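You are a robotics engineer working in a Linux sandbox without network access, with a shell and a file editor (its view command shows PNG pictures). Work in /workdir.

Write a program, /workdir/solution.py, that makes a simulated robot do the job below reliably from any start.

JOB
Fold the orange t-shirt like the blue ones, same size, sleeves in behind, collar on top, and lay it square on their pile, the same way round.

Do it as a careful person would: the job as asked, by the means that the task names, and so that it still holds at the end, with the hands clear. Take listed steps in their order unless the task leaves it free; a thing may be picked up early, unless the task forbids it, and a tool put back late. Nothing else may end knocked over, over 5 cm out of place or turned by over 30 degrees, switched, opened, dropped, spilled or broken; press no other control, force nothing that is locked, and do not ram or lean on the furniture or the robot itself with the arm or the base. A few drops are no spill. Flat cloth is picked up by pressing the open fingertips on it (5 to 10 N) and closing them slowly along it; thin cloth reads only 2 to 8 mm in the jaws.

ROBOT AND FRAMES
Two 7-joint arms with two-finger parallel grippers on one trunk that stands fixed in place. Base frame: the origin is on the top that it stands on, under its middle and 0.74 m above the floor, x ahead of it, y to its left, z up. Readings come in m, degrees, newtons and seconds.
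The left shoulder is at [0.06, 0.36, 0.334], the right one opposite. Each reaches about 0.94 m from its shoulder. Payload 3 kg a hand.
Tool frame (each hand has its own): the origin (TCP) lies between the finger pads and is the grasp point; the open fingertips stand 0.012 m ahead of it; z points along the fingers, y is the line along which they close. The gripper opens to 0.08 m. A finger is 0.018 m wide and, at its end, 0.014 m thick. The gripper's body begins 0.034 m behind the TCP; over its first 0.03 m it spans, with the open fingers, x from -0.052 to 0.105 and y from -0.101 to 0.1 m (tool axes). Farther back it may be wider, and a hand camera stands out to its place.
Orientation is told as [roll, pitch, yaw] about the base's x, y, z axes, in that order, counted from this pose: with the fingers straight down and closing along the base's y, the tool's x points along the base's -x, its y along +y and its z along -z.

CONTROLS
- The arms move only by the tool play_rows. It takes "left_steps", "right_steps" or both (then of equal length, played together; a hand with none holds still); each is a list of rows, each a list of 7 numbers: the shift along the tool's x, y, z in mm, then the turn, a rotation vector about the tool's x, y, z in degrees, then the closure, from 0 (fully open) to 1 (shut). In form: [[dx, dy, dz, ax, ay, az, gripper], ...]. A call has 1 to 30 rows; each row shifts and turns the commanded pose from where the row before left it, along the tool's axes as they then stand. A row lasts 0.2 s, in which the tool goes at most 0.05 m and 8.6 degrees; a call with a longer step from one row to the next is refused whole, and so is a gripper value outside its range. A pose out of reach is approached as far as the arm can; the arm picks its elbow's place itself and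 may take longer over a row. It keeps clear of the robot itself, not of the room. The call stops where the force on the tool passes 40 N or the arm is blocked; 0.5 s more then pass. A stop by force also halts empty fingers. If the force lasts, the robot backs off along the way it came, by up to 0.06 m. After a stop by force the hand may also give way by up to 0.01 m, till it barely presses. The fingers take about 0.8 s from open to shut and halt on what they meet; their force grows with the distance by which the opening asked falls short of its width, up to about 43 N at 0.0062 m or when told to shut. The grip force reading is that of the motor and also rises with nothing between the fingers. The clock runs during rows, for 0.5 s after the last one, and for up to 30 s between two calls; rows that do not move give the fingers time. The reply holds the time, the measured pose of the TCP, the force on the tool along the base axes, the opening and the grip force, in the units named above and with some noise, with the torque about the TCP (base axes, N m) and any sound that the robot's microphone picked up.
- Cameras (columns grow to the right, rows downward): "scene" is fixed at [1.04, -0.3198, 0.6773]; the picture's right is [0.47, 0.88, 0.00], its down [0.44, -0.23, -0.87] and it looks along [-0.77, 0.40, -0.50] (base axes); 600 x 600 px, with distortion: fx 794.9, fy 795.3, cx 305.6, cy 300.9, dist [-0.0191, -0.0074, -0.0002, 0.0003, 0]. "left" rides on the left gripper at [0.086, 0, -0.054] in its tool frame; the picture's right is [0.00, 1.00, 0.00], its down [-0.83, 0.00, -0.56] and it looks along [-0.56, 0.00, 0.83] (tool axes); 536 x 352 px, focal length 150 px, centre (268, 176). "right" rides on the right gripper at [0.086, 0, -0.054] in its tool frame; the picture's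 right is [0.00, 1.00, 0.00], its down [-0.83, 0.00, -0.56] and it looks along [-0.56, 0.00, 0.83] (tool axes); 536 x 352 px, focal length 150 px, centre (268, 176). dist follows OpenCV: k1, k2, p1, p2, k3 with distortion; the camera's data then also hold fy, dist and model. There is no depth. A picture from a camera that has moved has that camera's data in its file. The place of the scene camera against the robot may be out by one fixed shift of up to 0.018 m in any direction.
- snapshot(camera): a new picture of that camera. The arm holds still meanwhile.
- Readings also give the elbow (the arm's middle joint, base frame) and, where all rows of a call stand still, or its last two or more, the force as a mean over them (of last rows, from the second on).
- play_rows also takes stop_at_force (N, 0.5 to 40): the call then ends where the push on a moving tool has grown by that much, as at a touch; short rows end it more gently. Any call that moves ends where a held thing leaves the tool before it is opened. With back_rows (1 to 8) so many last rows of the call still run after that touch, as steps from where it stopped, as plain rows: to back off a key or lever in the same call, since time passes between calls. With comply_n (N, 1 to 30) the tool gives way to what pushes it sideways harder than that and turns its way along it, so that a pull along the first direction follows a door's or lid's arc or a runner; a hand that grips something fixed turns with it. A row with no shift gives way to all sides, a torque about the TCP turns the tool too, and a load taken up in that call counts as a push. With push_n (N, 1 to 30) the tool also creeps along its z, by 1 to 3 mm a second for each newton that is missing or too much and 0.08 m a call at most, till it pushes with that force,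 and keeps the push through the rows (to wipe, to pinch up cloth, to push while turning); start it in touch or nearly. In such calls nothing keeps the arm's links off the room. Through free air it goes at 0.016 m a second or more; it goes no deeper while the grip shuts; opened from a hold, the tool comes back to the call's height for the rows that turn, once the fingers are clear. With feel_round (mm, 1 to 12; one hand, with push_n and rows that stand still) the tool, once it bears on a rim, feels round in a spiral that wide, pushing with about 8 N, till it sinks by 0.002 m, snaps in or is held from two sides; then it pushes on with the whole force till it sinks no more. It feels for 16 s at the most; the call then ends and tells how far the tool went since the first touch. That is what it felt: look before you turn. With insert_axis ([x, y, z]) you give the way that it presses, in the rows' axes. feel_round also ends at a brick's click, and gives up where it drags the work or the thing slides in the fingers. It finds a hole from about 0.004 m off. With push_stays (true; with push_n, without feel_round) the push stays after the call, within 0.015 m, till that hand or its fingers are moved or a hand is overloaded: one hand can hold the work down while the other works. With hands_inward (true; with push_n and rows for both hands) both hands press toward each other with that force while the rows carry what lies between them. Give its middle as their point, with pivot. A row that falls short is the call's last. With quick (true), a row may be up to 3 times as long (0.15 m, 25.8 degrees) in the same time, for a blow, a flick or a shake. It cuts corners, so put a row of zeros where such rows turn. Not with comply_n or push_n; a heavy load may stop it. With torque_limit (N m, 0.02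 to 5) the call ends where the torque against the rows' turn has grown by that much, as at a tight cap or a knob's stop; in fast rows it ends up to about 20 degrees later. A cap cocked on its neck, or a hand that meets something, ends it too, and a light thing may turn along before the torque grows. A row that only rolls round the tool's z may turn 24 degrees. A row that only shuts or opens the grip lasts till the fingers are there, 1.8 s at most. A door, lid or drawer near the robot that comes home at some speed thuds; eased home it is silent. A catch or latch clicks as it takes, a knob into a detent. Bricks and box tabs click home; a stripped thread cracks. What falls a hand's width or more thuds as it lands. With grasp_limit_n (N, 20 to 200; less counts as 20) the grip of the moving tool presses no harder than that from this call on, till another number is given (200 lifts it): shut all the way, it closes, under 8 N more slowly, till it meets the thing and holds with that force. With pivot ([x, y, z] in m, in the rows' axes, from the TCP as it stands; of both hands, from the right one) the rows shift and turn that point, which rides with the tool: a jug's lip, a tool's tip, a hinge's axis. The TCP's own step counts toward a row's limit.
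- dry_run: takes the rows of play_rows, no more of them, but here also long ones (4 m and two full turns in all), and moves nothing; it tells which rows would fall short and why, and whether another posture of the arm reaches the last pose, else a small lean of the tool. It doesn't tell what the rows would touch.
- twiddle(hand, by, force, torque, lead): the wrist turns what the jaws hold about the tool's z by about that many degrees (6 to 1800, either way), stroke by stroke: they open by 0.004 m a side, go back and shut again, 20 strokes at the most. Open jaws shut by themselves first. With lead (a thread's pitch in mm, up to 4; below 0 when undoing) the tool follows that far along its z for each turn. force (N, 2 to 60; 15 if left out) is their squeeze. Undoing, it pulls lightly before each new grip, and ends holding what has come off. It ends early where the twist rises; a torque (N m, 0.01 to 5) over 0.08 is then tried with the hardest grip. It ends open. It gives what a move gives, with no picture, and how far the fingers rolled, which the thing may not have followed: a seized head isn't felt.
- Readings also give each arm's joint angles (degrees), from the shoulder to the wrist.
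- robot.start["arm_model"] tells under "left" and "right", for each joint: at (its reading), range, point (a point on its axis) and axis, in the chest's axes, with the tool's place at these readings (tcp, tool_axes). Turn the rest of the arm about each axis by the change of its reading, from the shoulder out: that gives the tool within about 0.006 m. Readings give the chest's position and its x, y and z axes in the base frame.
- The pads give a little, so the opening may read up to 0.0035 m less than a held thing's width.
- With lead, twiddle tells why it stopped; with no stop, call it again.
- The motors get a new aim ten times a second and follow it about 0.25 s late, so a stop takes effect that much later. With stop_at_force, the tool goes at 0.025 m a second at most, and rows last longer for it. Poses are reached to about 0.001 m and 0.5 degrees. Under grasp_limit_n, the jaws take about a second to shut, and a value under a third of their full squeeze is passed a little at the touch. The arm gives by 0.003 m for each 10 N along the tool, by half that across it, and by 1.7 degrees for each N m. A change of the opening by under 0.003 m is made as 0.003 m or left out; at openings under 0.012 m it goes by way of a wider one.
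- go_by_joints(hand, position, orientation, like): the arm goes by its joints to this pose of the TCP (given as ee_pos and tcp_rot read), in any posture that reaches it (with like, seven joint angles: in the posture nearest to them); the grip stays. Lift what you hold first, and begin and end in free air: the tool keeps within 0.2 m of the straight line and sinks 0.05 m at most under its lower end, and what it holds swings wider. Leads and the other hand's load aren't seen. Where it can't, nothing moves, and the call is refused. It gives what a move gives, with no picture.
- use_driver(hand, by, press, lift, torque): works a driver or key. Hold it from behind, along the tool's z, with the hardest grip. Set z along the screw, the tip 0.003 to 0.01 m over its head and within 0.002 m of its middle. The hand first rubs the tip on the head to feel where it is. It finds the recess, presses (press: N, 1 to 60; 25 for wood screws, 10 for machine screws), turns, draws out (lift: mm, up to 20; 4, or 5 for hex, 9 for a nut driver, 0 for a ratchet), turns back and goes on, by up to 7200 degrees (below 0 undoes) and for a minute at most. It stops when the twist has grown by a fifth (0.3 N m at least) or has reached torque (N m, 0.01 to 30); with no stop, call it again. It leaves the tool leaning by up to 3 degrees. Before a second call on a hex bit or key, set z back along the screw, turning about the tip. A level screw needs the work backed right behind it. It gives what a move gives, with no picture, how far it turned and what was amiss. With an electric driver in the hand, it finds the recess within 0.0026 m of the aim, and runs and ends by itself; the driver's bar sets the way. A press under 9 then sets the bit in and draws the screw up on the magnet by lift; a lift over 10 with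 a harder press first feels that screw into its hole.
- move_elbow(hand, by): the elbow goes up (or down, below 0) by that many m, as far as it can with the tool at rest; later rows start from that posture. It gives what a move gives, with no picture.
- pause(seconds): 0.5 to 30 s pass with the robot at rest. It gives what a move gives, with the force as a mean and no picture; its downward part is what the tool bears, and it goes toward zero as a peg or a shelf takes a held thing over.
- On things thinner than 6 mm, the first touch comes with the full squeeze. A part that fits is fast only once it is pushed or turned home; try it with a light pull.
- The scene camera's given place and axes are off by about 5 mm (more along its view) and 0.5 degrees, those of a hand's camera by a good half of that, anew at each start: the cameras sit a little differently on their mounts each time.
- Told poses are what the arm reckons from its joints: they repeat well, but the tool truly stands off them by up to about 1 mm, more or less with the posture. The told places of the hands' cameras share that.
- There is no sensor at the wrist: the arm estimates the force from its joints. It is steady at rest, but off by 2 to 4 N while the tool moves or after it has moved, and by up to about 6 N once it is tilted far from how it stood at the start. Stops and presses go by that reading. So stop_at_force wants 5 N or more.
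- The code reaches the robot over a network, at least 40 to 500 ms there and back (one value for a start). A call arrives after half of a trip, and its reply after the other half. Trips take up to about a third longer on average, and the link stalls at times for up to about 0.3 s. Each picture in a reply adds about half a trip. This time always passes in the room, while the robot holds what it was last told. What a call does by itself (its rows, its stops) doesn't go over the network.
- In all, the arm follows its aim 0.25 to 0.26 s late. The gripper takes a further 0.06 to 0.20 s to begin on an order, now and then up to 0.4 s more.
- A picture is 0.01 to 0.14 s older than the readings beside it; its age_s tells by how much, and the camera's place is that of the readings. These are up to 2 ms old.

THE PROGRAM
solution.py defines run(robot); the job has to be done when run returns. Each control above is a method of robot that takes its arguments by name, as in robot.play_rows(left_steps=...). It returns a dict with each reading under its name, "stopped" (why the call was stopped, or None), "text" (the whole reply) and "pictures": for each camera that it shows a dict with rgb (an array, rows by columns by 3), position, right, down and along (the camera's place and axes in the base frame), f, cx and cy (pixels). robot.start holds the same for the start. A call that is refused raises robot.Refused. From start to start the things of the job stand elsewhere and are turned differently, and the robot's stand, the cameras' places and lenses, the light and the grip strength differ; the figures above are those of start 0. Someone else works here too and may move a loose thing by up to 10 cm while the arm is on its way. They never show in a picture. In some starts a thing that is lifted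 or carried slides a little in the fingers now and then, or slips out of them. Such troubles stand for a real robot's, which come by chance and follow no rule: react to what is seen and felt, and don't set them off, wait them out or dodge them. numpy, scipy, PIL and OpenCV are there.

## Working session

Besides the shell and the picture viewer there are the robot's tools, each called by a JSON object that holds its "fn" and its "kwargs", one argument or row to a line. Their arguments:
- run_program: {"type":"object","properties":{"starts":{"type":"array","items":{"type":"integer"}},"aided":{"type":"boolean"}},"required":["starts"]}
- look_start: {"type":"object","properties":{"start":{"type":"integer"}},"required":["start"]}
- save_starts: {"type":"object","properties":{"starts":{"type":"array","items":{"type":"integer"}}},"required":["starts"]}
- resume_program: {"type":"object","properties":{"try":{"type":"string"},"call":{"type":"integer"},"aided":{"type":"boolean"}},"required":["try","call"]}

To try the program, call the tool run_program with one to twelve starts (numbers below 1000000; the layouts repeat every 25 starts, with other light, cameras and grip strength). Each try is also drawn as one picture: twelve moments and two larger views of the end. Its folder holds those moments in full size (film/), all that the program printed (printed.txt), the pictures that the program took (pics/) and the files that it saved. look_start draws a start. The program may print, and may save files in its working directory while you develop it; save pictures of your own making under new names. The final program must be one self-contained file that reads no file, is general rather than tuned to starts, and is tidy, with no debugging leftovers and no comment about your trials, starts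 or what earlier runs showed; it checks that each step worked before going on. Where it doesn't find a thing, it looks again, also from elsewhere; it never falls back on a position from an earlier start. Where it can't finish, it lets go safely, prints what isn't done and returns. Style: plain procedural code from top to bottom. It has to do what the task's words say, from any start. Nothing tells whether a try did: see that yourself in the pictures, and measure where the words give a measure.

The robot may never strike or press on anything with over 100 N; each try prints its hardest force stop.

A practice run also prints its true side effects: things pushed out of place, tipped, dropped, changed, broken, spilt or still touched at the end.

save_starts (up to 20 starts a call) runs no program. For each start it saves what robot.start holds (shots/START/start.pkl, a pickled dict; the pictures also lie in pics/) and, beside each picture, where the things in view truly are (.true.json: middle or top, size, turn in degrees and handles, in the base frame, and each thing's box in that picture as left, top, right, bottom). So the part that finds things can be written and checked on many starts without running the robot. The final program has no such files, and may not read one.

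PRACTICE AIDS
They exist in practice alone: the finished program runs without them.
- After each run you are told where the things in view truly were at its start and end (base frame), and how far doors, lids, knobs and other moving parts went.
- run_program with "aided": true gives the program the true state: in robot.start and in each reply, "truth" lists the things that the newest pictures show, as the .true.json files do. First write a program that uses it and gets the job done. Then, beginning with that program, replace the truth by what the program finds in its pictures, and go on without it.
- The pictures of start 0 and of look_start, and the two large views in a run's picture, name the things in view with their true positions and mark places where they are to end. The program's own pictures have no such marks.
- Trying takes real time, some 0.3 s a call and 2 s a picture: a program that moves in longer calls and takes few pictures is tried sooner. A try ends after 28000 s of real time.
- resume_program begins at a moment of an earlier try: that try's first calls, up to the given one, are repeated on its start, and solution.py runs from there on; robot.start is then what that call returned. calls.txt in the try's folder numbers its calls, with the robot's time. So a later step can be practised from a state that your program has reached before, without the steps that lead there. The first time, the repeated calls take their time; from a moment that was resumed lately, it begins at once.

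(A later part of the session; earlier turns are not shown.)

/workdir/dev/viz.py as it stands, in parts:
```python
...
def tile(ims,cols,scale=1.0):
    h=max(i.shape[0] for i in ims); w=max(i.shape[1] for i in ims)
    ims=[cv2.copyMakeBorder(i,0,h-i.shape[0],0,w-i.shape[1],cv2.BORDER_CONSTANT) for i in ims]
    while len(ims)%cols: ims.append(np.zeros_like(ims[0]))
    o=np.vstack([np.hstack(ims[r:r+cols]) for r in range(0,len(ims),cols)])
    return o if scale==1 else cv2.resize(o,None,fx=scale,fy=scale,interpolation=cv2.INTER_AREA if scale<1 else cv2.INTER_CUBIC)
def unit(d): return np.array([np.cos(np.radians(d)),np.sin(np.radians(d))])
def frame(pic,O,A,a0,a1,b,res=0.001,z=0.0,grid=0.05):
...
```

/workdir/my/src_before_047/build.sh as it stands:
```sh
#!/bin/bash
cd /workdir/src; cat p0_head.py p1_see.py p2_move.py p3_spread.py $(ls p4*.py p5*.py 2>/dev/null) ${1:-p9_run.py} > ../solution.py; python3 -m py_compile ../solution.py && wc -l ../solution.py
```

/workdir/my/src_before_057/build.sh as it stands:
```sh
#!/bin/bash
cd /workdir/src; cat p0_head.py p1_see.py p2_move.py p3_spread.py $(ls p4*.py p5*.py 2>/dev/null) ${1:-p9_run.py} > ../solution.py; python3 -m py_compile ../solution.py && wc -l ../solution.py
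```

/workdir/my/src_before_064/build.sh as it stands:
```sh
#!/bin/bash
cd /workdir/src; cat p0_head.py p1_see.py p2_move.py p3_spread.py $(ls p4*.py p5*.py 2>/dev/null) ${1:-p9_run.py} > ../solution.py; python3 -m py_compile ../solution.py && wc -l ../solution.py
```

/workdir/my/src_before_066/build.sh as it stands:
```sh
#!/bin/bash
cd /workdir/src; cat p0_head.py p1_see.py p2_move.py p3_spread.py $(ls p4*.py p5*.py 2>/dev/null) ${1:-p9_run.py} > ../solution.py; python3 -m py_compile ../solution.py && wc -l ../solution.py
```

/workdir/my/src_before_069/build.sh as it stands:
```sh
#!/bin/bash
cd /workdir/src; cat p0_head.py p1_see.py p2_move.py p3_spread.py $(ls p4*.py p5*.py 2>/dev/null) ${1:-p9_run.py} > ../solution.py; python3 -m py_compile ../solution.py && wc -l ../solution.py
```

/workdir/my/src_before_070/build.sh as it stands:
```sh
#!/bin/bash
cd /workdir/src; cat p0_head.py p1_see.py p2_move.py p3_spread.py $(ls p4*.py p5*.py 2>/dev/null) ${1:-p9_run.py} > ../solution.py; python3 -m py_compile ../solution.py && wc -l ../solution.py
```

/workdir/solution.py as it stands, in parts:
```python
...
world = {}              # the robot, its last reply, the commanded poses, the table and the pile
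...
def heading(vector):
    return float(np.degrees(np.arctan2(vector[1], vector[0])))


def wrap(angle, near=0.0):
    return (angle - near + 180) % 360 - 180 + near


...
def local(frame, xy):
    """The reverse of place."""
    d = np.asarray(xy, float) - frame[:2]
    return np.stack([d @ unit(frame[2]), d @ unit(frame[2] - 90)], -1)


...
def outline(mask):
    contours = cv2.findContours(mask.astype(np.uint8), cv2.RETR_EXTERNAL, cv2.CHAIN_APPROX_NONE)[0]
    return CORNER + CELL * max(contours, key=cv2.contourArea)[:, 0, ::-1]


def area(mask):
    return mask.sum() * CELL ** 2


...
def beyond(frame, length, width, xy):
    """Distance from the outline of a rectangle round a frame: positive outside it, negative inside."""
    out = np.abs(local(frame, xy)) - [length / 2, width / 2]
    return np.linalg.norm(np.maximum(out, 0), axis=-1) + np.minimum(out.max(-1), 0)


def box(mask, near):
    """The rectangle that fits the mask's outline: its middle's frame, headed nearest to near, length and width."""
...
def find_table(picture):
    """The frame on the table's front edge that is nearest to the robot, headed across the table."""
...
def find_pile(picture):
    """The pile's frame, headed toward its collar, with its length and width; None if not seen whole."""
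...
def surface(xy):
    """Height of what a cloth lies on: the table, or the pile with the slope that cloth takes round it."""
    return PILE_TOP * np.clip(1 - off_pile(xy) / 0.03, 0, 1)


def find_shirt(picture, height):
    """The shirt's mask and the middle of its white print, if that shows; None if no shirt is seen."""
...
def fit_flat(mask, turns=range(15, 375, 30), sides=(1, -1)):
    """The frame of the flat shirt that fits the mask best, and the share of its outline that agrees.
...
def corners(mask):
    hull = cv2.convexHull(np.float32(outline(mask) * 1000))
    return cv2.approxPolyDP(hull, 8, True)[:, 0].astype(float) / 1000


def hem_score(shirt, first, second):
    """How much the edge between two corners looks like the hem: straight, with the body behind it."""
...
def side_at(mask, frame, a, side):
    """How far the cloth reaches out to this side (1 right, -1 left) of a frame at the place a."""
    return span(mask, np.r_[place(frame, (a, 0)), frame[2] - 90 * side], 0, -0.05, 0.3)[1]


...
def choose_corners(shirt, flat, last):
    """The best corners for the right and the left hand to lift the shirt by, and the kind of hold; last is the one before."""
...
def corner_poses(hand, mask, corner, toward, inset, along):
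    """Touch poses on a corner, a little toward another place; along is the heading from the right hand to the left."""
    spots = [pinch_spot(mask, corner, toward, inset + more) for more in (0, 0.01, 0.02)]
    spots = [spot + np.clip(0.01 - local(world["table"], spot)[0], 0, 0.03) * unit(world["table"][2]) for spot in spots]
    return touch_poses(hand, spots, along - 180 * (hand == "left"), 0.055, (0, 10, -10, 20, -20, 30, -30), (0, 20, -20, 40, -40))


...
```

View /workdir/my/a.png

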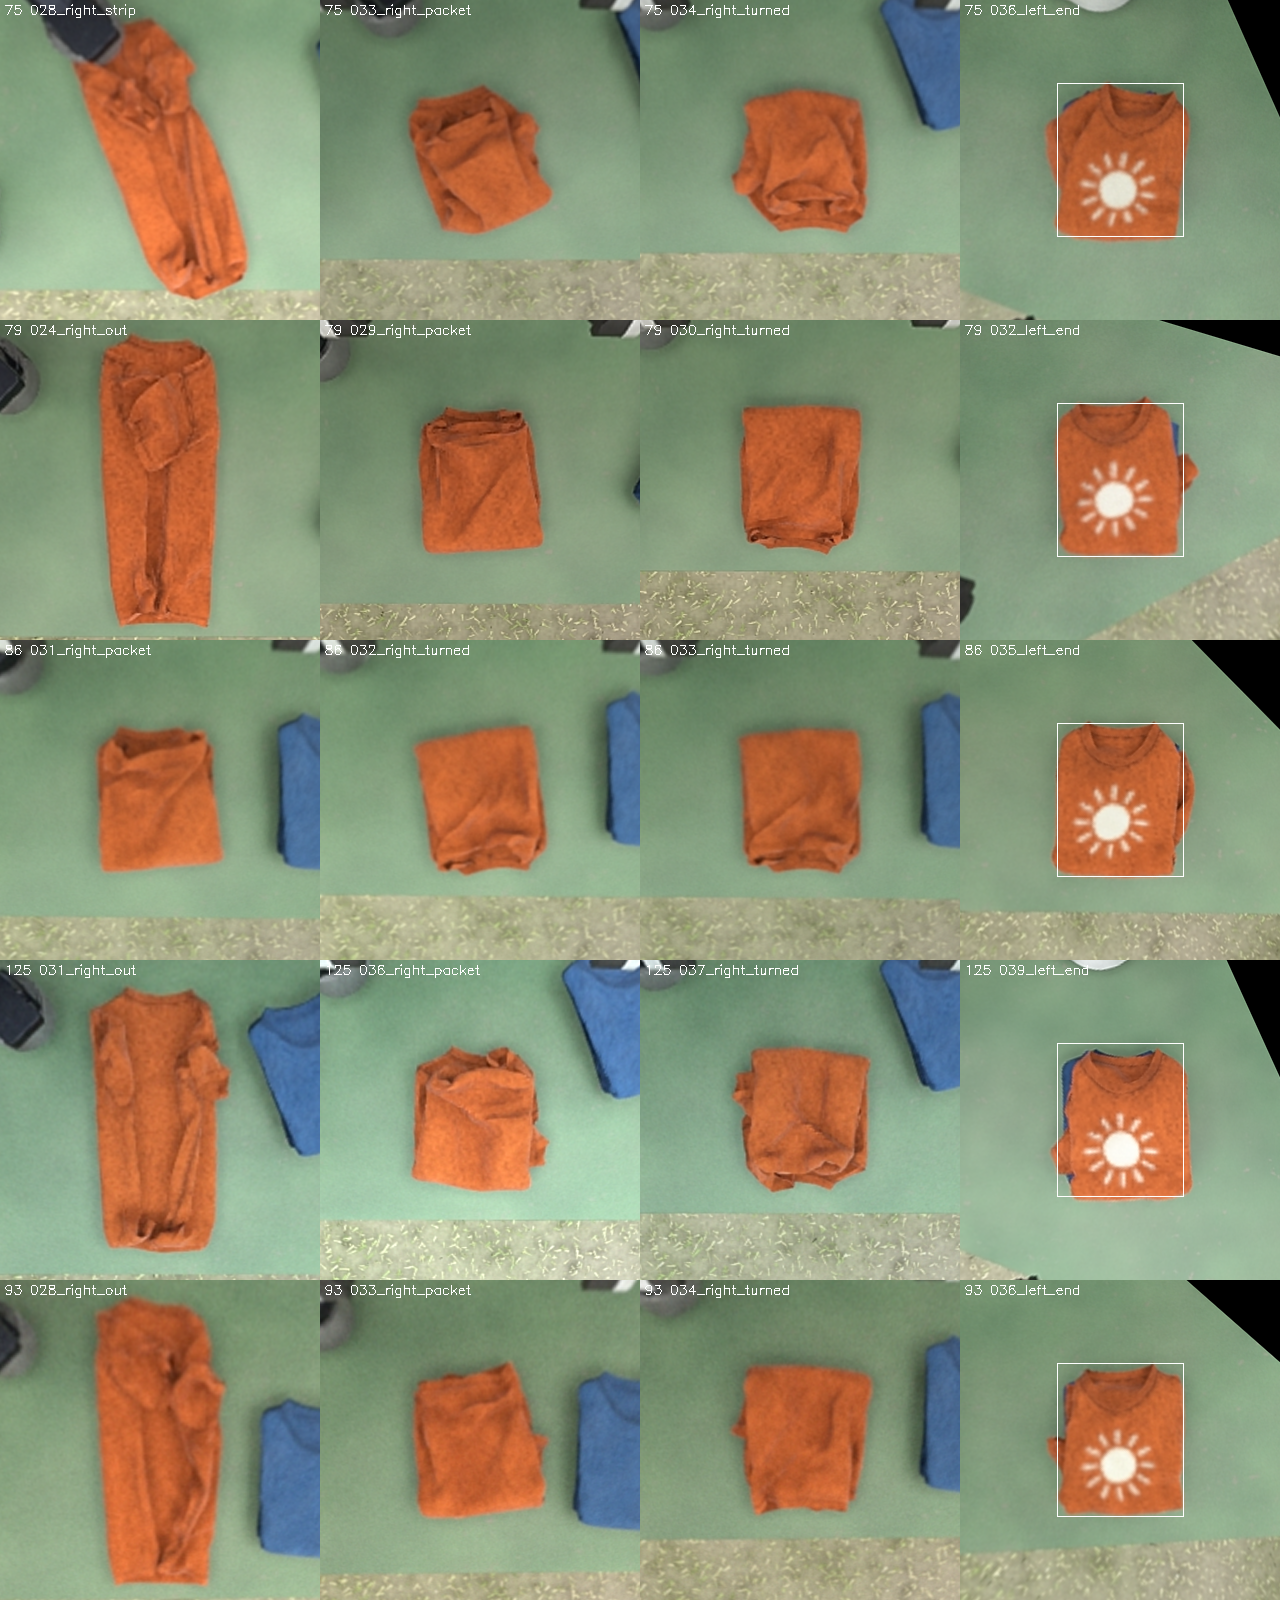

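{"fn": "run_program", "kwargs": {
  "starts": [200,201,202,203,204,205,206,207,208,209,210,211]
}}

```text
start 200: the program ran to its end; ended at 1310 s after 693 calls; force stops 0; side effects: none; picture: runs/070_start200/film.png
truly, at the start (base frame, m): orange t-shirt middle [0.247, -0.043, 0.026], its own corners (two of the hem, then the upper outer ends) [[0.24, -0.026, 0.001], [0.221, -0.09, 0.001], [0.211, -0.131, 0.005], [0.254, 0.055, 0.001]], the middle of its top edge [0.164, -0.123, 0.001], 24% lying open; folded blue t-shirt middle [0.373, 0.261, 0.031], turned 66.0 degrees; folded blue t-shirt middle [0.365, 0.271, 0.01], turned 63.0 degrees
truly, at the end (base frame, m): orange t-shirt middle [0.47, 0.043, 0.008], its own corners (two of the hem, then the upper outer ends) [[0.355, -0.192, 0.002], [0.401, 0.07, 0.002], [0.716, 0.148, -0.011], [0.263, 0.109, 0.003]], the middle of its top edge [0.475, 0.205, 0.017], 60% lying open; folded blue t-shirt middle [0.373, 0.261, 0.031], turned 66.0 degrees; folded blue t-shirt middle [0.365, 0.271, 0.01], turned 63.0 degrees
Not done: the orange shirt could not be spread out.

start 201: the program ran to its end; ended at 368 s after 218 calls; force stops 0; side effects: none; picture: runs/070_start201/film.png
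truly, at the start (base frame, m): orange t-shirt middle [0.253, 0.049, 0.026], its own corners (two of the hem, then the upper outer ends) [[0.247, 0.068, 0.001], [0.223, 0.006, 0.001], [0.207, -0.034, 0.005], [0.271, 0.147, 0.001]], the middle of its top edge [0.162, -0.021, 0.001], 24% lying open; folded blue t-shirt middle [0.495, 0.166, 0.031], turned 50.0 degrees; folded blue t-shirt middle [0.489, 0.179, 0.01], turned 47.0 degrees
truly, at the end (base frame, m): orange t-shirt middle [0.508, 0.152, 0.061], its own corners (two of the hem, then the upper outer ends) [[0.438, 0.195, 0.065], [0.475, 0.233, 0.049], [0.481, 0.157, 0.075], [0.497, 0.117, 0.054]], the middle of its top edge [0.413, 0.22, 0.043], 24% lying open; folded blue t-shirt middle [0.495, 0.166, 0.031], turned 50.0 degrees; folded blue t-shirt middle [0.489, 0.179, 0.01], turned 47.0 degrees
The shirt lies folded on the pile.

start 202: the program ran to its end; ended at 394 s after 212 calls; force stops 0; side effects: none; picture: runs/070_start202/film.png
truly, at the start (base frame, m): orange t-shirt middle [0.292, 0.068, 0.026], its own corners (two of the hem, then the upper outer ends) [[0.285, 0.086, 0.001], [0.264, 0.023, 0.001], [0.251, -0.018, 0.005], [0.303, 0.166, 0.001]], the middle of its top edge [0.205, -0.008, 0.001], 24% lying open; folded blue t-shirt middle [0.539, 0.322, 0.031], turned 72.0 degrees; folded blue t-shirt middle [0.534, 0.335, 0.01], turned 70.0 degrees
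truly, at the end (base frame, m): orange t-shirt middle [0.563, 0.312, 0.057], its own corners (two of the hem, then the upper outer ends) [[0.476, 0.312, 0.05], [0.52, 0.372, 0.057], [0.513, 0.324, 0.06], [0.535, 0.356, 0.055]], the middle of its top edge [0.445, 0.343, 0.043], 29% lying open; folded blue t-shirt middle [0.539, 0.322, 0.031], turned 73.0 degrees; folded blue t-shirt middle [0.534, 0.335, 0.01], turned 70.0 degrees
The shirt lies folded on the pile.

start 203: the program ran to its end; ended at 1242 s after 794 calls; force stops 0; side effects: none; picture: runs/070_start203/film.png
truly, at the start (base frame, m): orange t-shirt middle [0.282, 0.07, 0.026], its own corners (two of the hem, then the upper outer ends) [[0.27, 0.084, 0.001], [0.274, 0.017, 0.001], [0.277, -0.025, 0.005], [0.257, 0.165, 0.001]], the middle of its top edge [0.23, -0.033, 0.001], 24% lying open; folded blue t-shirt middle [0.506, 0.346, 0.031], turned 69.0 degrees; folded blue t-shirt middle [0.499, 0.358, 0.01], turned 66.0 degrees
truly, at the end (base frame, m): orange t-shirt middle [0.376, 0.057, 0.007], its own corners (two of the hem, then the upper outer ends) [[0.183, -0.031, 0.009], [0.195, 0.25, 0.006], [0.497, 0.26, 0.001], [0.365, -0.123, 0.001]], the middle of its top edge [0.548, 0.047, 0.002], 81% lying open; folded blue t-shirt middle [0.506, 0.346, 0.031], turned 69.0 degrees; folded blue t-shirt middle [0.499, 0.358, 0.01], turned 66.0 degrees
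Shaking the shirt out to begin again: its first side is not folded in.
Not done: the orange shirt could not be spread out.

start 204: the program ran to its end; ended at 330 s after 206 calls; force stops 0; side effects: none; picture: runs/070_start204/film.png
truly, at the start (base frame, m): orange t-shirt middle [0.372, 0.044, 0.026], its own corners (two of the hem, then the upper outer ends) [[0.368, 0.062, 0.001], [0.339, 0.002, 0.001], [0.322, -0.036, 0.005], [0.396, 0.14, 0.001]], the middle of its top edge [0.277, -0.021, 0.001], 24% lying open; folded blue t-shirt middle [0.542, 0.295, 0.031], turned 17.0 degrees; folded blue t-shirt middle [0.544, 0.303, 0.01], turned 14.0 degrees
truly, at the end (base frame, m): orange t-shirt middle [0.546, 0.274, 0.058], its own corners (two of the hem, then the upper outer ends) [[0.519, 0.362, 0.054], [0.577, 0.349, 0.047], [0.496, 0.303, 0.073], [0.541, 0.298, 0.055]], the middle of its top edge [0.506, 0.387, 0.043], 26% lying open; folded blue t-shirt middle [0.542, 0.295, 0.031], turned 17.0 degrees; folded blue t-shirt middle [0.544, 0.303, 0.01], turned 14.0 degrees
The shirt lies folded on the pile.

start 205: the program ran to its end; ended at 412 s after 213 calls; force stops 0; side effects: none; picture: runs/070_start205/film.png
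truly, at the start (base frame, m): orange t-shirt middle [0.332, 0.093, 0.026], its own corners (two of the hem, then the upper outer ends) [[0.33, 0.111, 0.001], [0.296, 0.054, 0.001], [0.274, 0.017, 0.005], [0.365, 0.186, 0.001]], the middle of its top edge [0.232, 0.037, 0.001], 24% lying open; folded blue t-shirt middle [0.565, 0.317, 0.031], turned 17.0 degrees; folded blue t-shirt middle [0.567, 0.324, 0.01], turned 14.0 degrees
truly, at the end (base frame, m): orange t-shirt middle [0.568, 0.299, 0.061], its own corners (two of the hem, then the upper outer ends) [[0.536, 0.37, 0.046], [0.612, 0.368, 0.058], [0.524, 0.321, 0.073], [0.592, 0.337, 0.064]], the middle of its top edge [0.526, 0.417, 0.043], 27% lying open; folded blue t-shirt middle [0.565, 0.317, 0.031], turned 17.0 degrees; folded blue t-shirt middle [0.567, 0.324, 0.01], turned 14.0 degrees
The shirt lies folded on the pile.

start 206: the program ran to its end; ended at 357 s after 201 calls; force stops 0; side effects: none; picture: runs/070_start206/film.png
truly, at the start (base frame, m): orange t-shirt middle [0.302, 0.087, 0.026], its own corners (two of the hem, then the upper outer ends) [[0.291, 0.103, 0.001], [0.284, 0.037, 0.001], [0.28, -0.005, 0.005], [0.293, 0.186, 0.001]], the middle of its top edge [0.233, -0.005, 0.001], 24% lying open; folded blue t-shirt middle [0.498, 0.292, 0.031], turned 39.0 degrees; folded blue t-shirt middle [0.501, 0.309, 0.01], turned 36.0 degrees
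truly, at the end (base frame, m): orange t-shirt middle [0.51, 0.268, 0.06], its own corners (two of the hem, then the upper outer ends) [[0.437, 0.301, 0.069], [0.5, 0.349, 0.046], [0.488, 0.276, 0.058], [0.488, 0.298, 0.06]], the middle of its top edge [0.418, 0.355, 0.043], 26% lying open; folded blue t-shirt middle [0.498, 0.292, 0.031], turned 39.0 degrees; folded blue t-shirt middle [0.501, 0.309, 0.01], turned 36.0 degrees
The shirt lies folded on the pile.

start 207: the program ran to its end; ended at 1165 s after 653 calls; force stops 0; side effects: none; picture: runs/070_start207/film.png
truly, at the start (base frame, m): orange t-shirt middle [0.428, 0.144, 0.026], its own corners (two of the hem, then the upper outer ends) [[0.416, 0.159, 0.001], [0.417, 0.092, 0.001], [0.417, 0.05, 0.005], [0.408, 0.241, 0.001]], the middle of its top edge [0.371, 0.045, 0.001], 24% lying open; folded blue t-shirt middle [0.665, 0.395, 0.031], turned 38.0 degrees; folded blue t-shirt middle [0.669, 0.412, 0.01], turned 35.0 degrees
truly, at the end (base frame, m): orange t-shirt middle [0.675, 0.382, 0.061], its own corners (two of the hem, then the upper outer ends) [[0.608, 0.423, 0.05], [0.671, 0.456, 0.056], [0.706, 0.461, 0.062], [0.643, 0.416, 0.063]], the middle of its top edge [0.609, 0.474, 0.043], 26% lying open; folded blue t-shirt middle [0.665, 0.395, 0.031], turned 38.0 degrees; folded blue t-shirt middle [0.669, 0.412, 0.01], turned 35.0 degrees
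Shaking the shirt out to begin again: it does not lie neatly on the pile.
The shirt lies folded on the pile.

start 208: the program ran to its end; ended at 353 s after 230 calls; force stops 0; side effects: none; picture: runs/070_start208/film.png
truly, at the start (base frame, m): orange t-shirt middle [0.27, -0.017, 0.026], its own corners (two of the hem, then the upper outer ends) [[0.262, 0.0, 0.001], [0.247, -0.066, 0.001], [0.239, -0.107, 0.005], [0.272, 0.082, 0.001]], the middle of its top edge [0.192, -0.102, 0.001], 24% lying open; folded blue t-shirt middle [0.356, 0.254, 0.031], turned 35.0 degrees; folded blue t-shirt middle [0.36, 0.27, 0.01], turned 32.0 degrees
truly, at the end (base frame, m): orange t-shirt middle [0.363, 0.24, 0.057], its own corners (two of the hem, then the upper outer ends) [[0.295, 0.3, 0.047], [0.359, 0.339, 0.047], [0.333, 0.278, 0.054], [0.377, 0.275, 0.054]], the middle of its top edge [0.303, 0.347, 0.043], 28% lying open; folded blue t-shirt middle [0.356, 0.254, 0.031], turned 35.0 degrees; folded blue t-shirt middle [0.36, 0.27, 0.01], turned 32.0 degrees
The shirt lies folded on the pile.

start 209: the program ran to its end; ended at 379 s after 212 calls; force stops 0; side effects: none; picture: runs/070_start209/film.png
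truly, at the start (base frame, m): orange t-shirt middle [0.291, 0.047, 0.026], its own corners (two of the hem, then the upper outer ends) [[0.289, 0.066, 0.001], [0.252, 0.01, 0.001], [0.229, -0.025, 0.005], [0.329, 0.138, 0.001]], the middle of its top edge [0.187, -0.003, 0.001], 24% lying open; folded blue t-shirt middle [0.535, 0.321, 0.031], turned 71.0 degrees; folded blue t-shirt middle [0.53, 0.334, 0.01], turned 69.0 degrees
truly, at the end (base frame, m): orange t-shirt middle [0.549, 0.318, 0.058], its own corners (two of the hem, then the upper outer ends) [[0.469, 0.307, 0.051], [0.479, 0.392, 0.046], [0.526, 0.354, 0.068], [0.506, 0.298, 0.061]], the middle of its top edge [0.442, 0.363, 0.043], 27% lying open; folded blue t-shirt middle [0.535, 0.321, 0.031], turned 71.0 degrees; folded blue t-shirt middle [0.53, 0.334, 0.01], turned 69.0 degrees
The shirt lies folded on the pile.

start 210: the program ran to its end; ended at 378 s after 216 calls; force stops 0; side effects: none; picture: runs/070_start210/film.png
truly, at the start (base frame, m): orange t-shirt middle [0.379, 0.113, 0.026], its own corners (two of the hem, then the upper outer ends) [[0.368, 0.128, 0.001], [0.366, 0.061, 0.001], [0.365, 0.019, 0.005], [0.362, 0.21, 0.001]], the middle of its top edge [0.319, 0.015, 0.001], 24% lying open; folded blue t-shirt middle [0.531, 0.388, 0.031], turned 56.0 degrees; folded blue t-shirt middle [0.521, 0.397, 0.01], turned 53.0 degrees
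truly, at the end (base frame, m): orange t-shirt middle [0.549, 0.377, 0.055], its own corners (two of the hem, then the upper outer ends) [[0.454, 0.419, 0.049], [0.493, 0.469, 0.056], [0.49, 0.361, 0.059], [0.542, 0.402, 0.049]], the middle of its top edge [0.458, 0.443, 0.046], 26% lying open; folded blue t-shirt middle [0.531, 0.388, 0.031], turned 56.0 degrees; folded blue t-shirt middle [0.521, 0.397, 0.01], turned 53.0 degrees
The shirt lies folded on the pile.

start 211: the program ran to its end; ended at 470 s after 244 calls; force stops 0; side effects: none; picture: runs/070_start211/film.png
truly, at the start (base frame, m): orange t-shirt middle [0.268, -0.036, 0.026], its own corners (two of the hem, then the upper outer ends) [[0.26, -0.019, 0.001], [0.244, -0.084, 0.001], [0.235, -0.125, 0.005], [0.271, 0.063, 0.001]], the middle of its top edge [0.188, -0.119, 0.001], 24% lying open; folded blue t-shirt middle [0.481, 0.207, 0.031], turned 46.0 degrees; folded blue t-shirt middle [0.479, 0.22, 0.01], turned 43.0 degrees
truly, at the end (base frame, m): orange t-shirt middle [0.495, 0.184, 0.057], its own corners (two of the hem, then the upper outer ends) [[0.432, 0.228, 0.053], [0.488, 0.278, 0.048], [0.453, 0.196, 0.06], [0.419, 0.176, 0.06]], the middle of its top edge [0.406, 0.276, 0.043], 28% lying open; folded blue t-shirt middle [0.481, 0.206, 0.031], turned 46.0 degrees; folded blue t-shirt middle [0.479, 0.22, 0.01], turned 43.0 degrees
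The shirt lies folded on the pile.
```

```bash
cd /workdir; cp solution.py my/solution_070.py; cp -r src my/src_070; ls runs/070_start200/pics | wc -l; cat > dev/ends.py <<'EOF'
import sys,glob,json,os,numpy as np,cv2
sys.path.insert(0,'/workdir'); sys.path.insert(0,'/workdir/dev')
import solution as S
from viz import frame,tile
def load(f,op=0.08):
    d={k:(np.array(v) if isinstance(v,list) else v) for k,v in json.load(open(f[:-4]+'.json')).items()}
    d['rgb']=cv2.imread(f)[...,::-1].copy(); d['opening']=op; return d
if __name__=='__main__':
    ims=[]
    for d in sorted(glob.glob('/workdir/runs/%s_start*'%sys.argv[1])):
        if 'lies folded' not in open(d+'/printed.txt').read(): continue
        fs=sorted(glob.glob(d+'/pics/*_left.png'),key=lambda f:int(os.path.basename(f).split('_')[0]))
        pile=S.find_pile(load(fs[-2])); p=load(fs[-1]); S.world['pile']=pile
        sh=S.find_shirt(p,S.PILE_TOP+0.008); m=sh['mask']; rim=S.outline(m); size=np.array([pile['length'],pile['width']])
        ab=S.local(pile['frame'],rim); proud=np.r_[ab.max(0),-ab.min(0)]-np.tile(size,2)/2
        fr,l,w=S.box(m,pile['frame'][2])
        e=np.array([[S.side_at(m,fr,a,s) for a in np.linspace(-0.09,0.07,17)] for s in (1,-1)])
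        print(d[-3:],'pile',np.round(size,3),'proud',np.round(proud,3),'size %.3f %.3f'%(l,w),'turn %.1f'%(fr[2]-pile['frame'][2]),'out %.3f'%S.beyond(fr,l,w,rim).max(),'bulge',np.round(e.max(1)-np.quantile(e,0.25,axis=1),3),'print',np.round(S.local(fr,sh['print']),3))
        H,n=0.17,400; res=2*H/n
        im=np.ascontiguousarray(frame(p,pile['frame'][:2],pile['frame'][2],-H,H,H,res,0.055,0))
        w,l=0.189/2/res,0.229/2/res; cv2.rectangle(im,(int(n/2-w),int(n/2-l)),(int(n/2+w),int(n/2+l)),(255,255,255),1)
        cv2.putText(im,d[-3:],(4,14),0,0.45,(255,255,255),1); ims.append(im)
    cv2.imwrite('/workdir/my/a.png',tile(ims,4))
EOF
python3 dev/ends.py 070; cat dev/viz.py | head -40
```

```text
108
201 pile [0.223 0.184] proud [-0.004 -0.005  0.006 -0.003] size 0.215 0.162 turn 2.9 out 0.011 bulge [0.005 0.003] print [-0.034 -0.018]
202 pile [0.226 0.187] proud [-0.008  0.004  0.012  0.011] size 0.220 0.191 turn 4.2 out 0.005 bulge [0.004 0.002] print [-0.034 -0.013]
204 pile [0.226 0.186] proud [-0.003 -0.001  0.01   0.009] size 0.222 0.185 turn 1.9 out 0.008 bulge [0.002 0.005] print [-0.038 -0.003]
205 pile [0.225 0.185] proud [0.004 0.003 0.007 0.001] size 0.225 0.181 turn -0.3 out 0.008 bulge [0.008 0.004] print [-0.032 -0.016]
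206 pile [0.221 0.182] proud [-0.    -0.005  0.013  0.006] size 0.220 0.176 turn 2.8 out 0.011 bulge [0.004 0.004] print [-0.036 -0.005]
207 pile [0.22 0.18] proud [-0.     0.003  0.009  0.002] size 0.217 0.178 turn -0.7 out 0.008 bulge [0.009 0.002] print [-0.027 -0.   ]
208 pile [0.226 0.185] proud [0.005 0.004 0.006 0.011] size 0.225 0.192 turn -0.7 out 0.012 bulge [0.002 0.008] print [-0.034  0.004]
209 pile [0.224 0.183] proud [0.001 0.006 0.007 0.002] size 0.216 0.182 turn 1.8 out 0.010 bulge [0.009 0.004] print [-0.034  0.005]
210 pile [0.223 0.183] proud [-0.006  0.009  0.012  0.006] size 0.218 0.186 turn -1.0 out 0.010 bulge [0.009 0.008] print [-0.038  0.002]
211 pile [0.221 0.183] proud [-0.003 -0.004  0.011  0.002] size 0.221 0.174 turn -0.7 out 0.009 bulge [0.003 0.006] print [-0.03  -0.006]
import numpy as np, cv2, pickle, glob, json, sys
def project(pic, P):
    d = P - np.asarray(pic["position"])
    z = d @ np.asarray(pic["along"])
    x = d @ np.asarray(pic["right"]) / np.maximum(z,1e-4); y = d @ np.asarray(pic["down"]) / np.maximum(z,1e-4)
    if "dist" in pic:
        k1,k2,p1,p2,k3 = pic["dist"]; r2 = np.minimum(x*x+y*y,2)
        s = 1+k1*r2+k2*r2*r2+k3*r2**3
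        x,y = x*s+2*p1*x*y+p2*(r2+2*x*x), y*s+p1*(r2+2*y*y)+2*p2*x*y
    u = pic["cx"]+pic["f"]*x; v = pic["cy"]+pic.get("fy",pic["f"])*y
    u = np.where(z>1e-3,u,-1e4)
    return u,v
def top(pic, x0=-0.3,x1=1.0,y0=-0.6,y1=0.9,res=0.002,z=0.0,grid=0.1):
    xs = np.arange(x1,x0,-res); ys = np.arange(y1,y0,-res)
    X,Y = np.meshgrid(xs,ys,indexing="ij")
    u,v = project(pic,np.stack([X,Y,np.full_like(X,z)],-1))
    im = cv2.remap(np.ascontiguousarray(pic["rgb"][...,::-1]),u.astype("f4"),v.astype("f4"),cv2.INTER_CUBIC)
    if grid:
        for gx in np.arange(np.ceil(x0/grid)*grid,x1,grid):
            for gy in np.arange(np.ceil(y0/grid)*grid,y1,grid):
                c=(int(round((y1-gy)/res)),int(round((x1-gx)/res)))
                cv2.drawMarker(im,c,(255,255,255),cv2.MARKER_CROSS,5,1)
            cv2.putText(im,"%.2f"%gx,(2,int((x1-gx)/res)+4),0,0.4,(0,255,255),1)
        for gy in np.arange(np.ceil(y0/grid)*grid,y1,grid):
            cv2.putText(im,"%.2f"%gy,(int((y1-gy)/res)-14,12),0,0.4,(0,255,255),1)
    return im
def load(p):
    if p.endswith('.png'):
        d=json.load(open(p[:-4]+'.json')); d={k:(np.array(v) if isinstance(v,list) else v) for k,v in d.items()}
        d['rgb']=cv2.imread(p)[...,::-1].copy(); return d
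    return pickle.load(open(p,"rb"))["pic"]
def tile(ims,cols,scale=1.0):
    h=max(i.shape[0] for i in ims); w=max(i.shape[1] for i in ims)
    ims=[cv2.copyMakeBorder(i,0,h-i.shape[0],0,w-i.shape[1],cv2.BORDER_CONSTANT) for i in ims]
    while len(ims)%cols: ims.append(np.zeros_like(ims[0]))
    o=np.vstack([np.hstack(ims[r:r+cols]) for r in range(0,len(ims),cols)])
    return o if scale==1 else cv2.resize(o,None,fx=scale,fy=scale,interpolation=cv2.INTER_AREA if scale<1 else cv2.INTER_CUBIC)
def unit(d): return np.array([np.cos(np.radians(d)),np.sin(np.radians(d))])
def frame(pic,O,A,a0,a1,b,res=0.001,z=0.0,grid=0.05):
    aa=np.arange(a1,a0,-res); bb=np.arange(-b,b,res)
```

View /workdir/my/a.png

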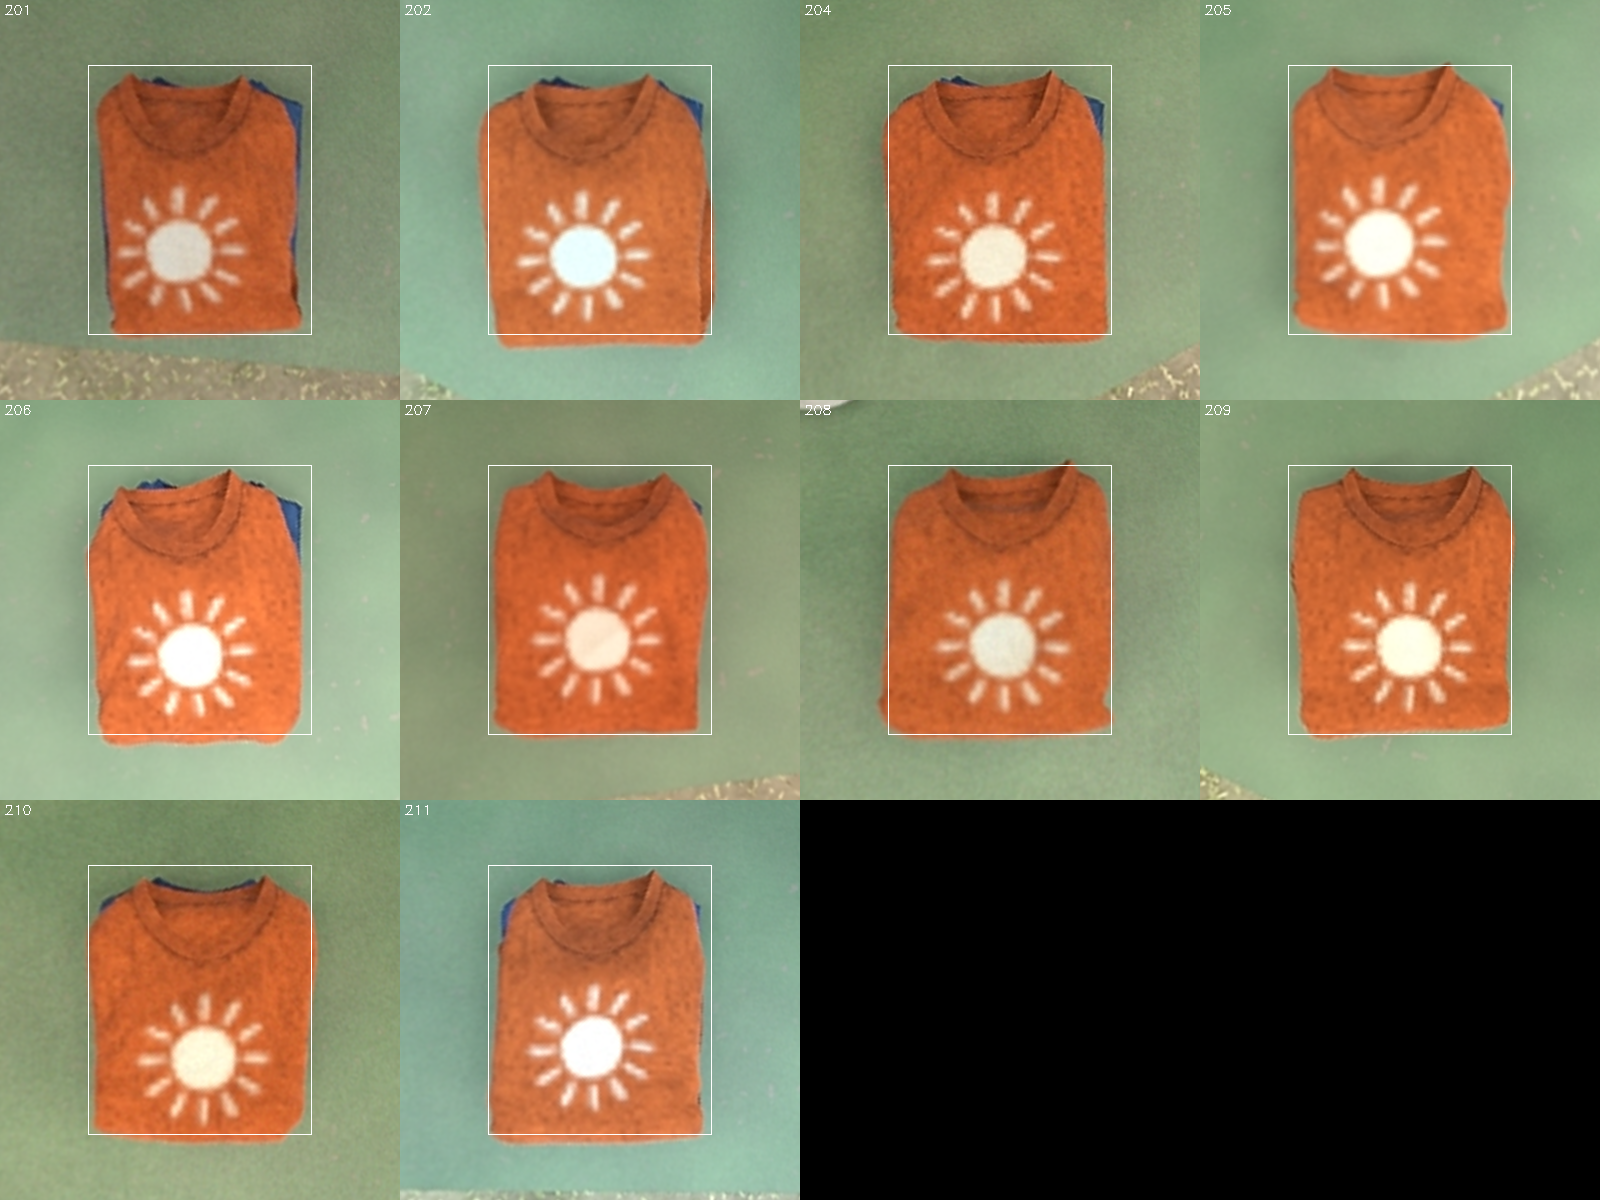

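```bash
cd /workdir; cat > dev/seq.py <<'EOF'
import sys,glob,os,numpy as np,cv2
sys.path.insert(0,'/workdir/dev')
from viz import frame,tile,load,unit
d='/workdir/runs/%s_start%s'%(sys.argv[1],sys.argv[2]); lo,hi=int(sys.argv[3]),int(sys.argv[4]); n=int(sys.argv[5]); cols=int(sys.argv[6])
T={int(l.split()[0]):float(l.split()[1]) for l in open(d+'/calls.txt')}
fs=sorted(glob.glob(d+'/pics/*.png'),key=lambda f:int(os.path.basename(f).split('_')[0])); ims=[]
for f in fs:
    k=int(os.path.basename(f).split('_')[0])
    if 'scene' in f or k==0: continue
    p=load(f); t=T.get(k,T.get(k-1,0))
    if not lo<=t<=hi or p['position'][2]<float(os.environ.get('Z',0.3)): continue
    O=0.388*unit(-45)+0.27*unit(135)+0.3*unit(45); H=0.38
    im=np.ascontiguousarray(frame(p,O,135,-H,H,H,2*H/n,0.005,0))
    cv2.putText(im,'%s t%d z%.2f'%(os.path.basename(f)[:-4],t,p['position'][2]),(4,14),0,0.45,(255,255,255),1); ims.append(im)
print(len(ims)); cv2.imwrite('/workdir/my/a.png',tile(ims,cols))
EOF
python3 dev/seq.py 070 200 0 1400 266 7
```

```text
27
```

View /workdir/my/a.png

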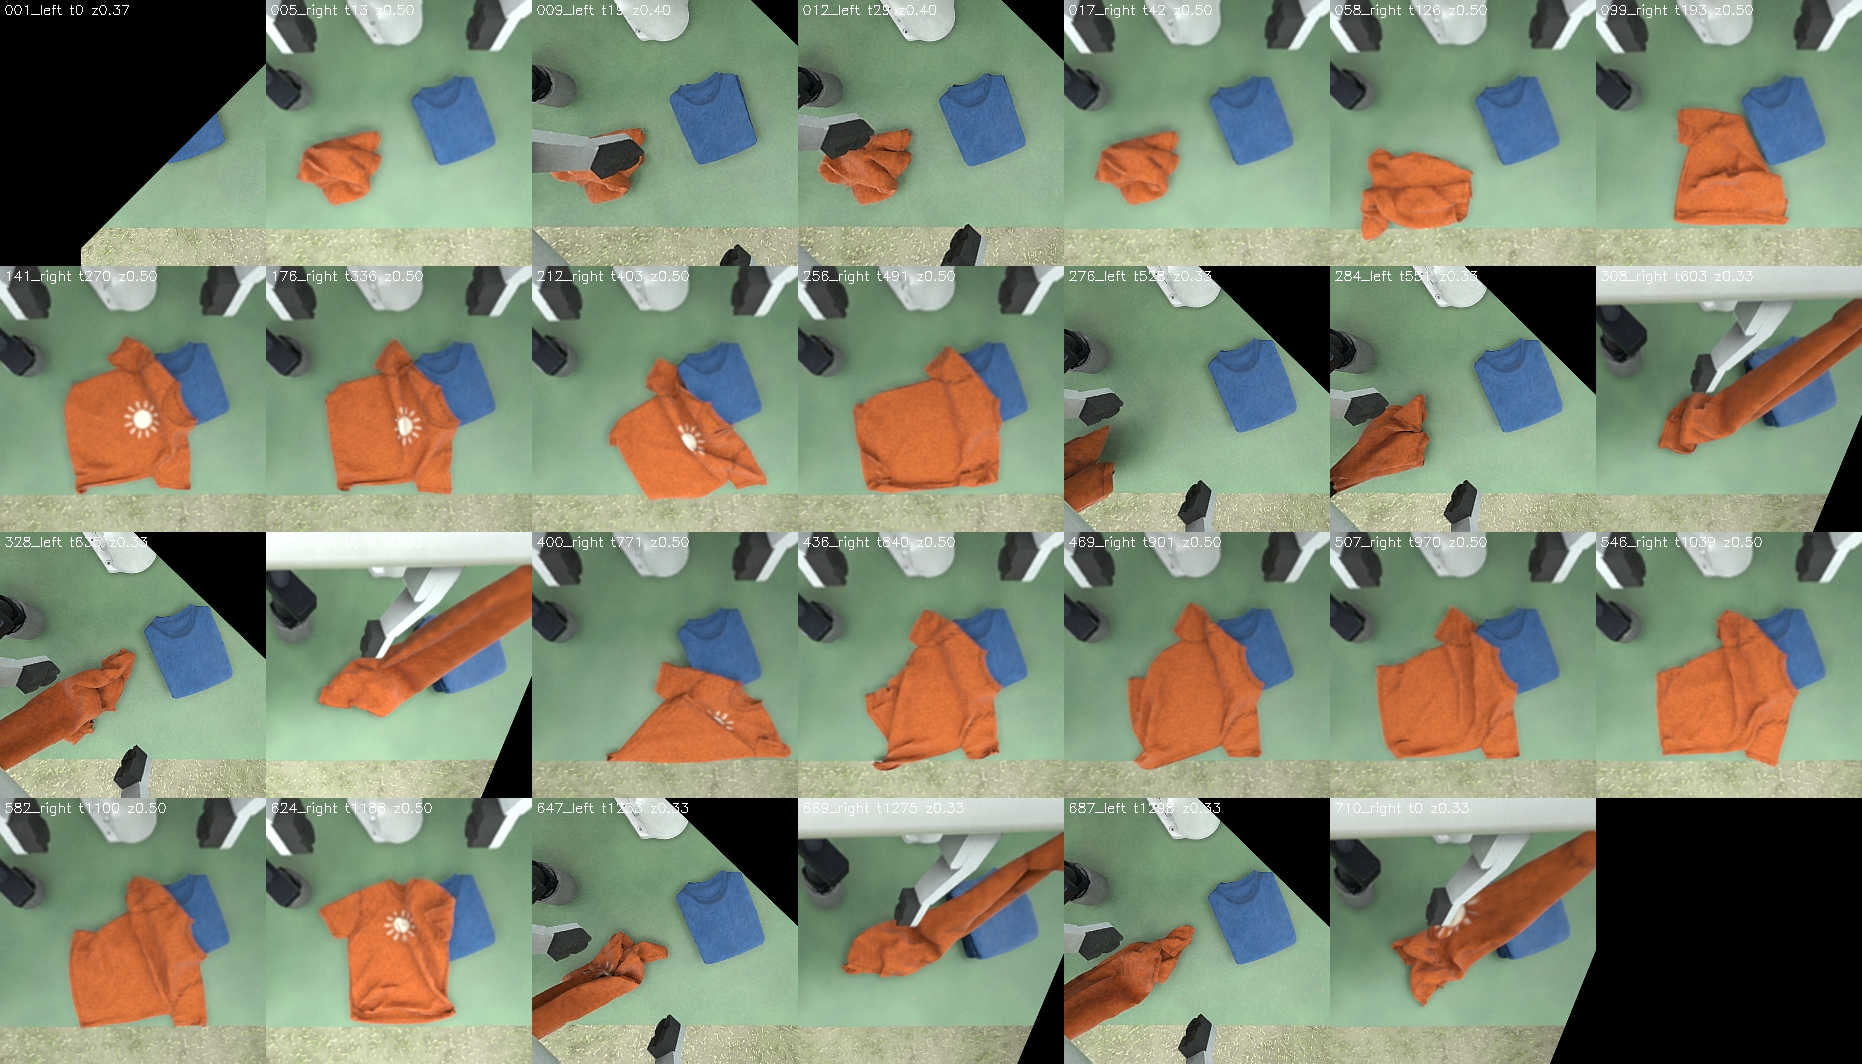

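```bash
cd /workdir; python3 dev/seq.py 070 203 0 1400 266 7; cp my/a.png my/b.png;  python3 dev/seq.py 070 207 0 1400 266 7; src/build.sh; cp solution.py dev/dbg.py; cp my/solution_070.py solution.py
cat > dev/choose.py <<'EOF'
import sys,glob,os,numpy as np,cv2,importlib
sys.path.insert(0,'/workdir/dev')
import dbg as S
from viz import load
def L(f): p=load(f); p['opening']=0.08; return p
def setup(d):
    fs=sorted(glob.glob(d+'/pics/*.png'),key=lambda f:int(os.path.basename(f).split('_')[0]))
    fs=[f for f in fs if 'scene' not in f and not os.path.basename(f).startswith('000')]
    S.world.clear(); keep=S.log; S.log=lambda *a:None
    S.world['table']=S.find_table(L([f for f in fs if 'right' in f][0]))
    for f in [f for f in fs if 'left' in f][1:3]:
        p=L(f)
        if abs(p['position'][2]-0.4)<0.01: S.world['pile']=S.find_pile(p) or S.world.get('pile')
    S.log=keep
    return fs
def uv(x): return np.round(S.local(S.world['table'],x)[...,::-1],3).tolist()
if __name__=='__main__':
    d='/workdir/runs/%s_start%s'%(sys.argv[1],sys.argv[2]); fs=setup(d); S.log=lambda *a:None
    for f in fs:
        p=L(f)
        if p['position'][2]<0.48 or int(os.path.basename(f)[:3])<10: continue
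        sh=S.find_shirt(p,S.surface(S.GRID)+0.004); fr,ag=S.fit_flat(sh['mask'])
        r,l,h=S.choose_corners(sh,fr if ag>0.8 else None,'hem')
        sc=sorted([(round(S.hem_score(sh,a,b),2),uv(a),uv(b)) for a,b in S.itertools.combinations(S.corners(sh['mask']),2)],reverse=True)[:3]
        low=None
        if r is not None:
            o={hand:S.corner_poses(hand,sh['mask'],c,ot,0.021,S.heading(l-r)) for hand,c,ot in (('left',l,r),('right',r,l))}
            low={k:len(v) for k,v in o.items()}
        print(os.path.basename(f)[:3],'area %.3f'%S.area(sh['mask']),'print',sh['print'] is not None,'flat %.0f %.2f'%(S.wrap(fr[2]-135),ag),h,r is not None and (uv(r),uv(l)),low,'\n      ',sc)
EOF
python3 dev/choose.py 070 200
```

```text
37
33
1316 ../solution.py
017 area 0.033 print False flat -50 0.00 tips ([0.007, 0.151], [0.241, 0.265]) {'left': 83, 'right': 21} 
       [(np.float64(0.63), [0.241, 0.265], [0.022, 0.218]), (np.float64(0.52), [0.007, 0.151], [0.199, 0.278]), (np.float64(0.48), [0.105, 0.076], [0.241, 0.265])]
058 area 0.060 print False flat 90 0.11 hem ([0.055, 0.233], [0.317, 0.164]) {'left': 66, 'right': 50} 
       [(np.float64(0.87), [0.317, 0.164], [0.055, 0.233]), (np.float64(0.85), [0.012, -0.025], [0.299, 0.035]), (np.float64(0.84), [0.028, 0.21], [0.012, -0.025])]
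099 area 0.081 print False flat 14 0.46 hem ([0.136, 0.031], [0.16, 0.343]) {'left': 55, 'right': 89} 
       [(np.float64(0.92), [0.16, 0.343], [0.136, 0.031]), (np.float64(0.86), [0.136, 0.031], [0.452, 0.013]), (np.float64(0.84), [0.452, 0.013], [0.334, 0.313])]
141 area 0.113 print True flat -82 0.52 hem ([0.131, 0.014], [0.454, 0.016]) {'left': 90, 'right': 90} 
       [(np.float64(0.88), [0.131, 0.014], [0.454, 0.016]), (np.float64(0.81), [0.122, 0.311], [0.131, 0.014]), (np.float64(0.78), [0.108, 0.282], [0.131, 0.014])]
176 area 0.110 print True flat -87 0.48 hem ([0.117, 0.026], [0.439, 0.003]) {'left': 90, 'right': 86} 
       [(np.float64(0.88), [0.117, 0.026], [0.439, 0.003]), (np.float64(0.82), [0.088, 0.279], [0.117, 0.026]), (np.float64(0.8), [0.088, 0.279], [0.31, 0.421])]
212 area 0.096 print True flat -129 0.40 hem ([0.136, 0.17], [0.319, 0.363]) {'left': 3, 'right': 90} 
       [(np.float64(0.86), [0.136, 0.17], [0.319, 0.363]), (np.float64(0.85), [0.28, 0.389], [0.137, 0.148]), (np.float64(0.85), [0.28, 0.389], [0.136, 0.17])]
256 area 0.121 print False flat -80 0.88 hem ([0.114, 0.02], [0.081, 0.258]) {'left': 90, 'right': 65} 
       [(np.float64(0.82), [0.081, 0.258], [0.114, 0.02]), (np.float64(0.78), [0.081, 0.258], [0.345, 0.414]), (np.float64(0.77), [0.491, 0.142], [0.345, 0.414])]
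400 area 0.087 print True flat -105 0.46 hem ([0.129, 0.007], [0.295, 0.282]) {'left': 53, 'right': 90} 
       [(np.float64(0.8), [0.129, 0.007], [0.295, 0.282]), (0.0, [0.651, 0.025], [0.566, 0.168]), (0.0, [0.651, 0.025], [0.491, 0.22])]
436 area 0.106 print False flat -66 0.34 hem ([0.138, -0.02], [0.484, 0.022]) {'left': 90, 'right': 90} 
       [(np.float64(0.87), [0.138, -0.02], [0.484, 0.022]), (np.float64(0.79), [0.108, 0.187], [0.437, 0.302]), (np.float64(0.78), [0.309, 0.426], [0.108, 0.187])]
469 area 0.116 print False flat -69 0.57 hem ([0.144, -0.02], [0.474, 0.018]) {'left': 90, 'right': 90} 
       [(np.float64(0.88), [0.144, -0.02], [0.474, 0.018]), (np.float64(0.79), [0.1, 0.233], [0.144, -0.02]), (np.float64(0.77), [0.288, 0.45], [0.465, 0.218])]
507 area 0.118 print False flat -80 0.80 hem ([0.104, 0.013], [0.453, 0.017]) {'left': 90, 'right': 81} 
       [(np.float64(0.88), [0.104, 0.013], [0.453, 0.017]), (np.float64(0.84), [0.05, 0.27], [0.104, 0.013]), (np.float64(0.8), [0.104, 0.013], [0.417, 0.005])]
546 area 0.114 print False flat -86 0.78 hem ([0.104, 0.025], [0.421, -0.016]) {'left': 90, 'right': 79} 
       [(np.float64(0.84), [0.104, 0.025], [0.421, -0.016]), (np.float64(0.83), [0.089, 0.25], [0.104, 0.025]), (np.float64(0.79), [0.293, 0.43], [0.479, 0.192])]
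582 area 0.116 print False flat -81 0.74 hem ([0.143, 0.004], [0.128, 0.273]) {'left': 90, 'right': 86} 
       [(np.float64(0.82), [0.128, 0.273], [0.143, 0.004]), (np.float64(0.77), [0.128, 0.273], [0.449, 0.294]), (np.float64(0.75), [0.497, 0.001], [0.449, 0.294])]
624 area 0.116 print True flat 1 0.97 side ([0.452, 0.038], [0.44, 0.35]) {'left': 43, 'right': 78} 
       [(np.float64(0.84), [0.159, 0.025], [0.452, 0.038]), (np.float64(0.76), [0.073, 0.339], [0.159, 0.025]), (0.0, [0.452, 0.038], [0.44, 0.35])]
```

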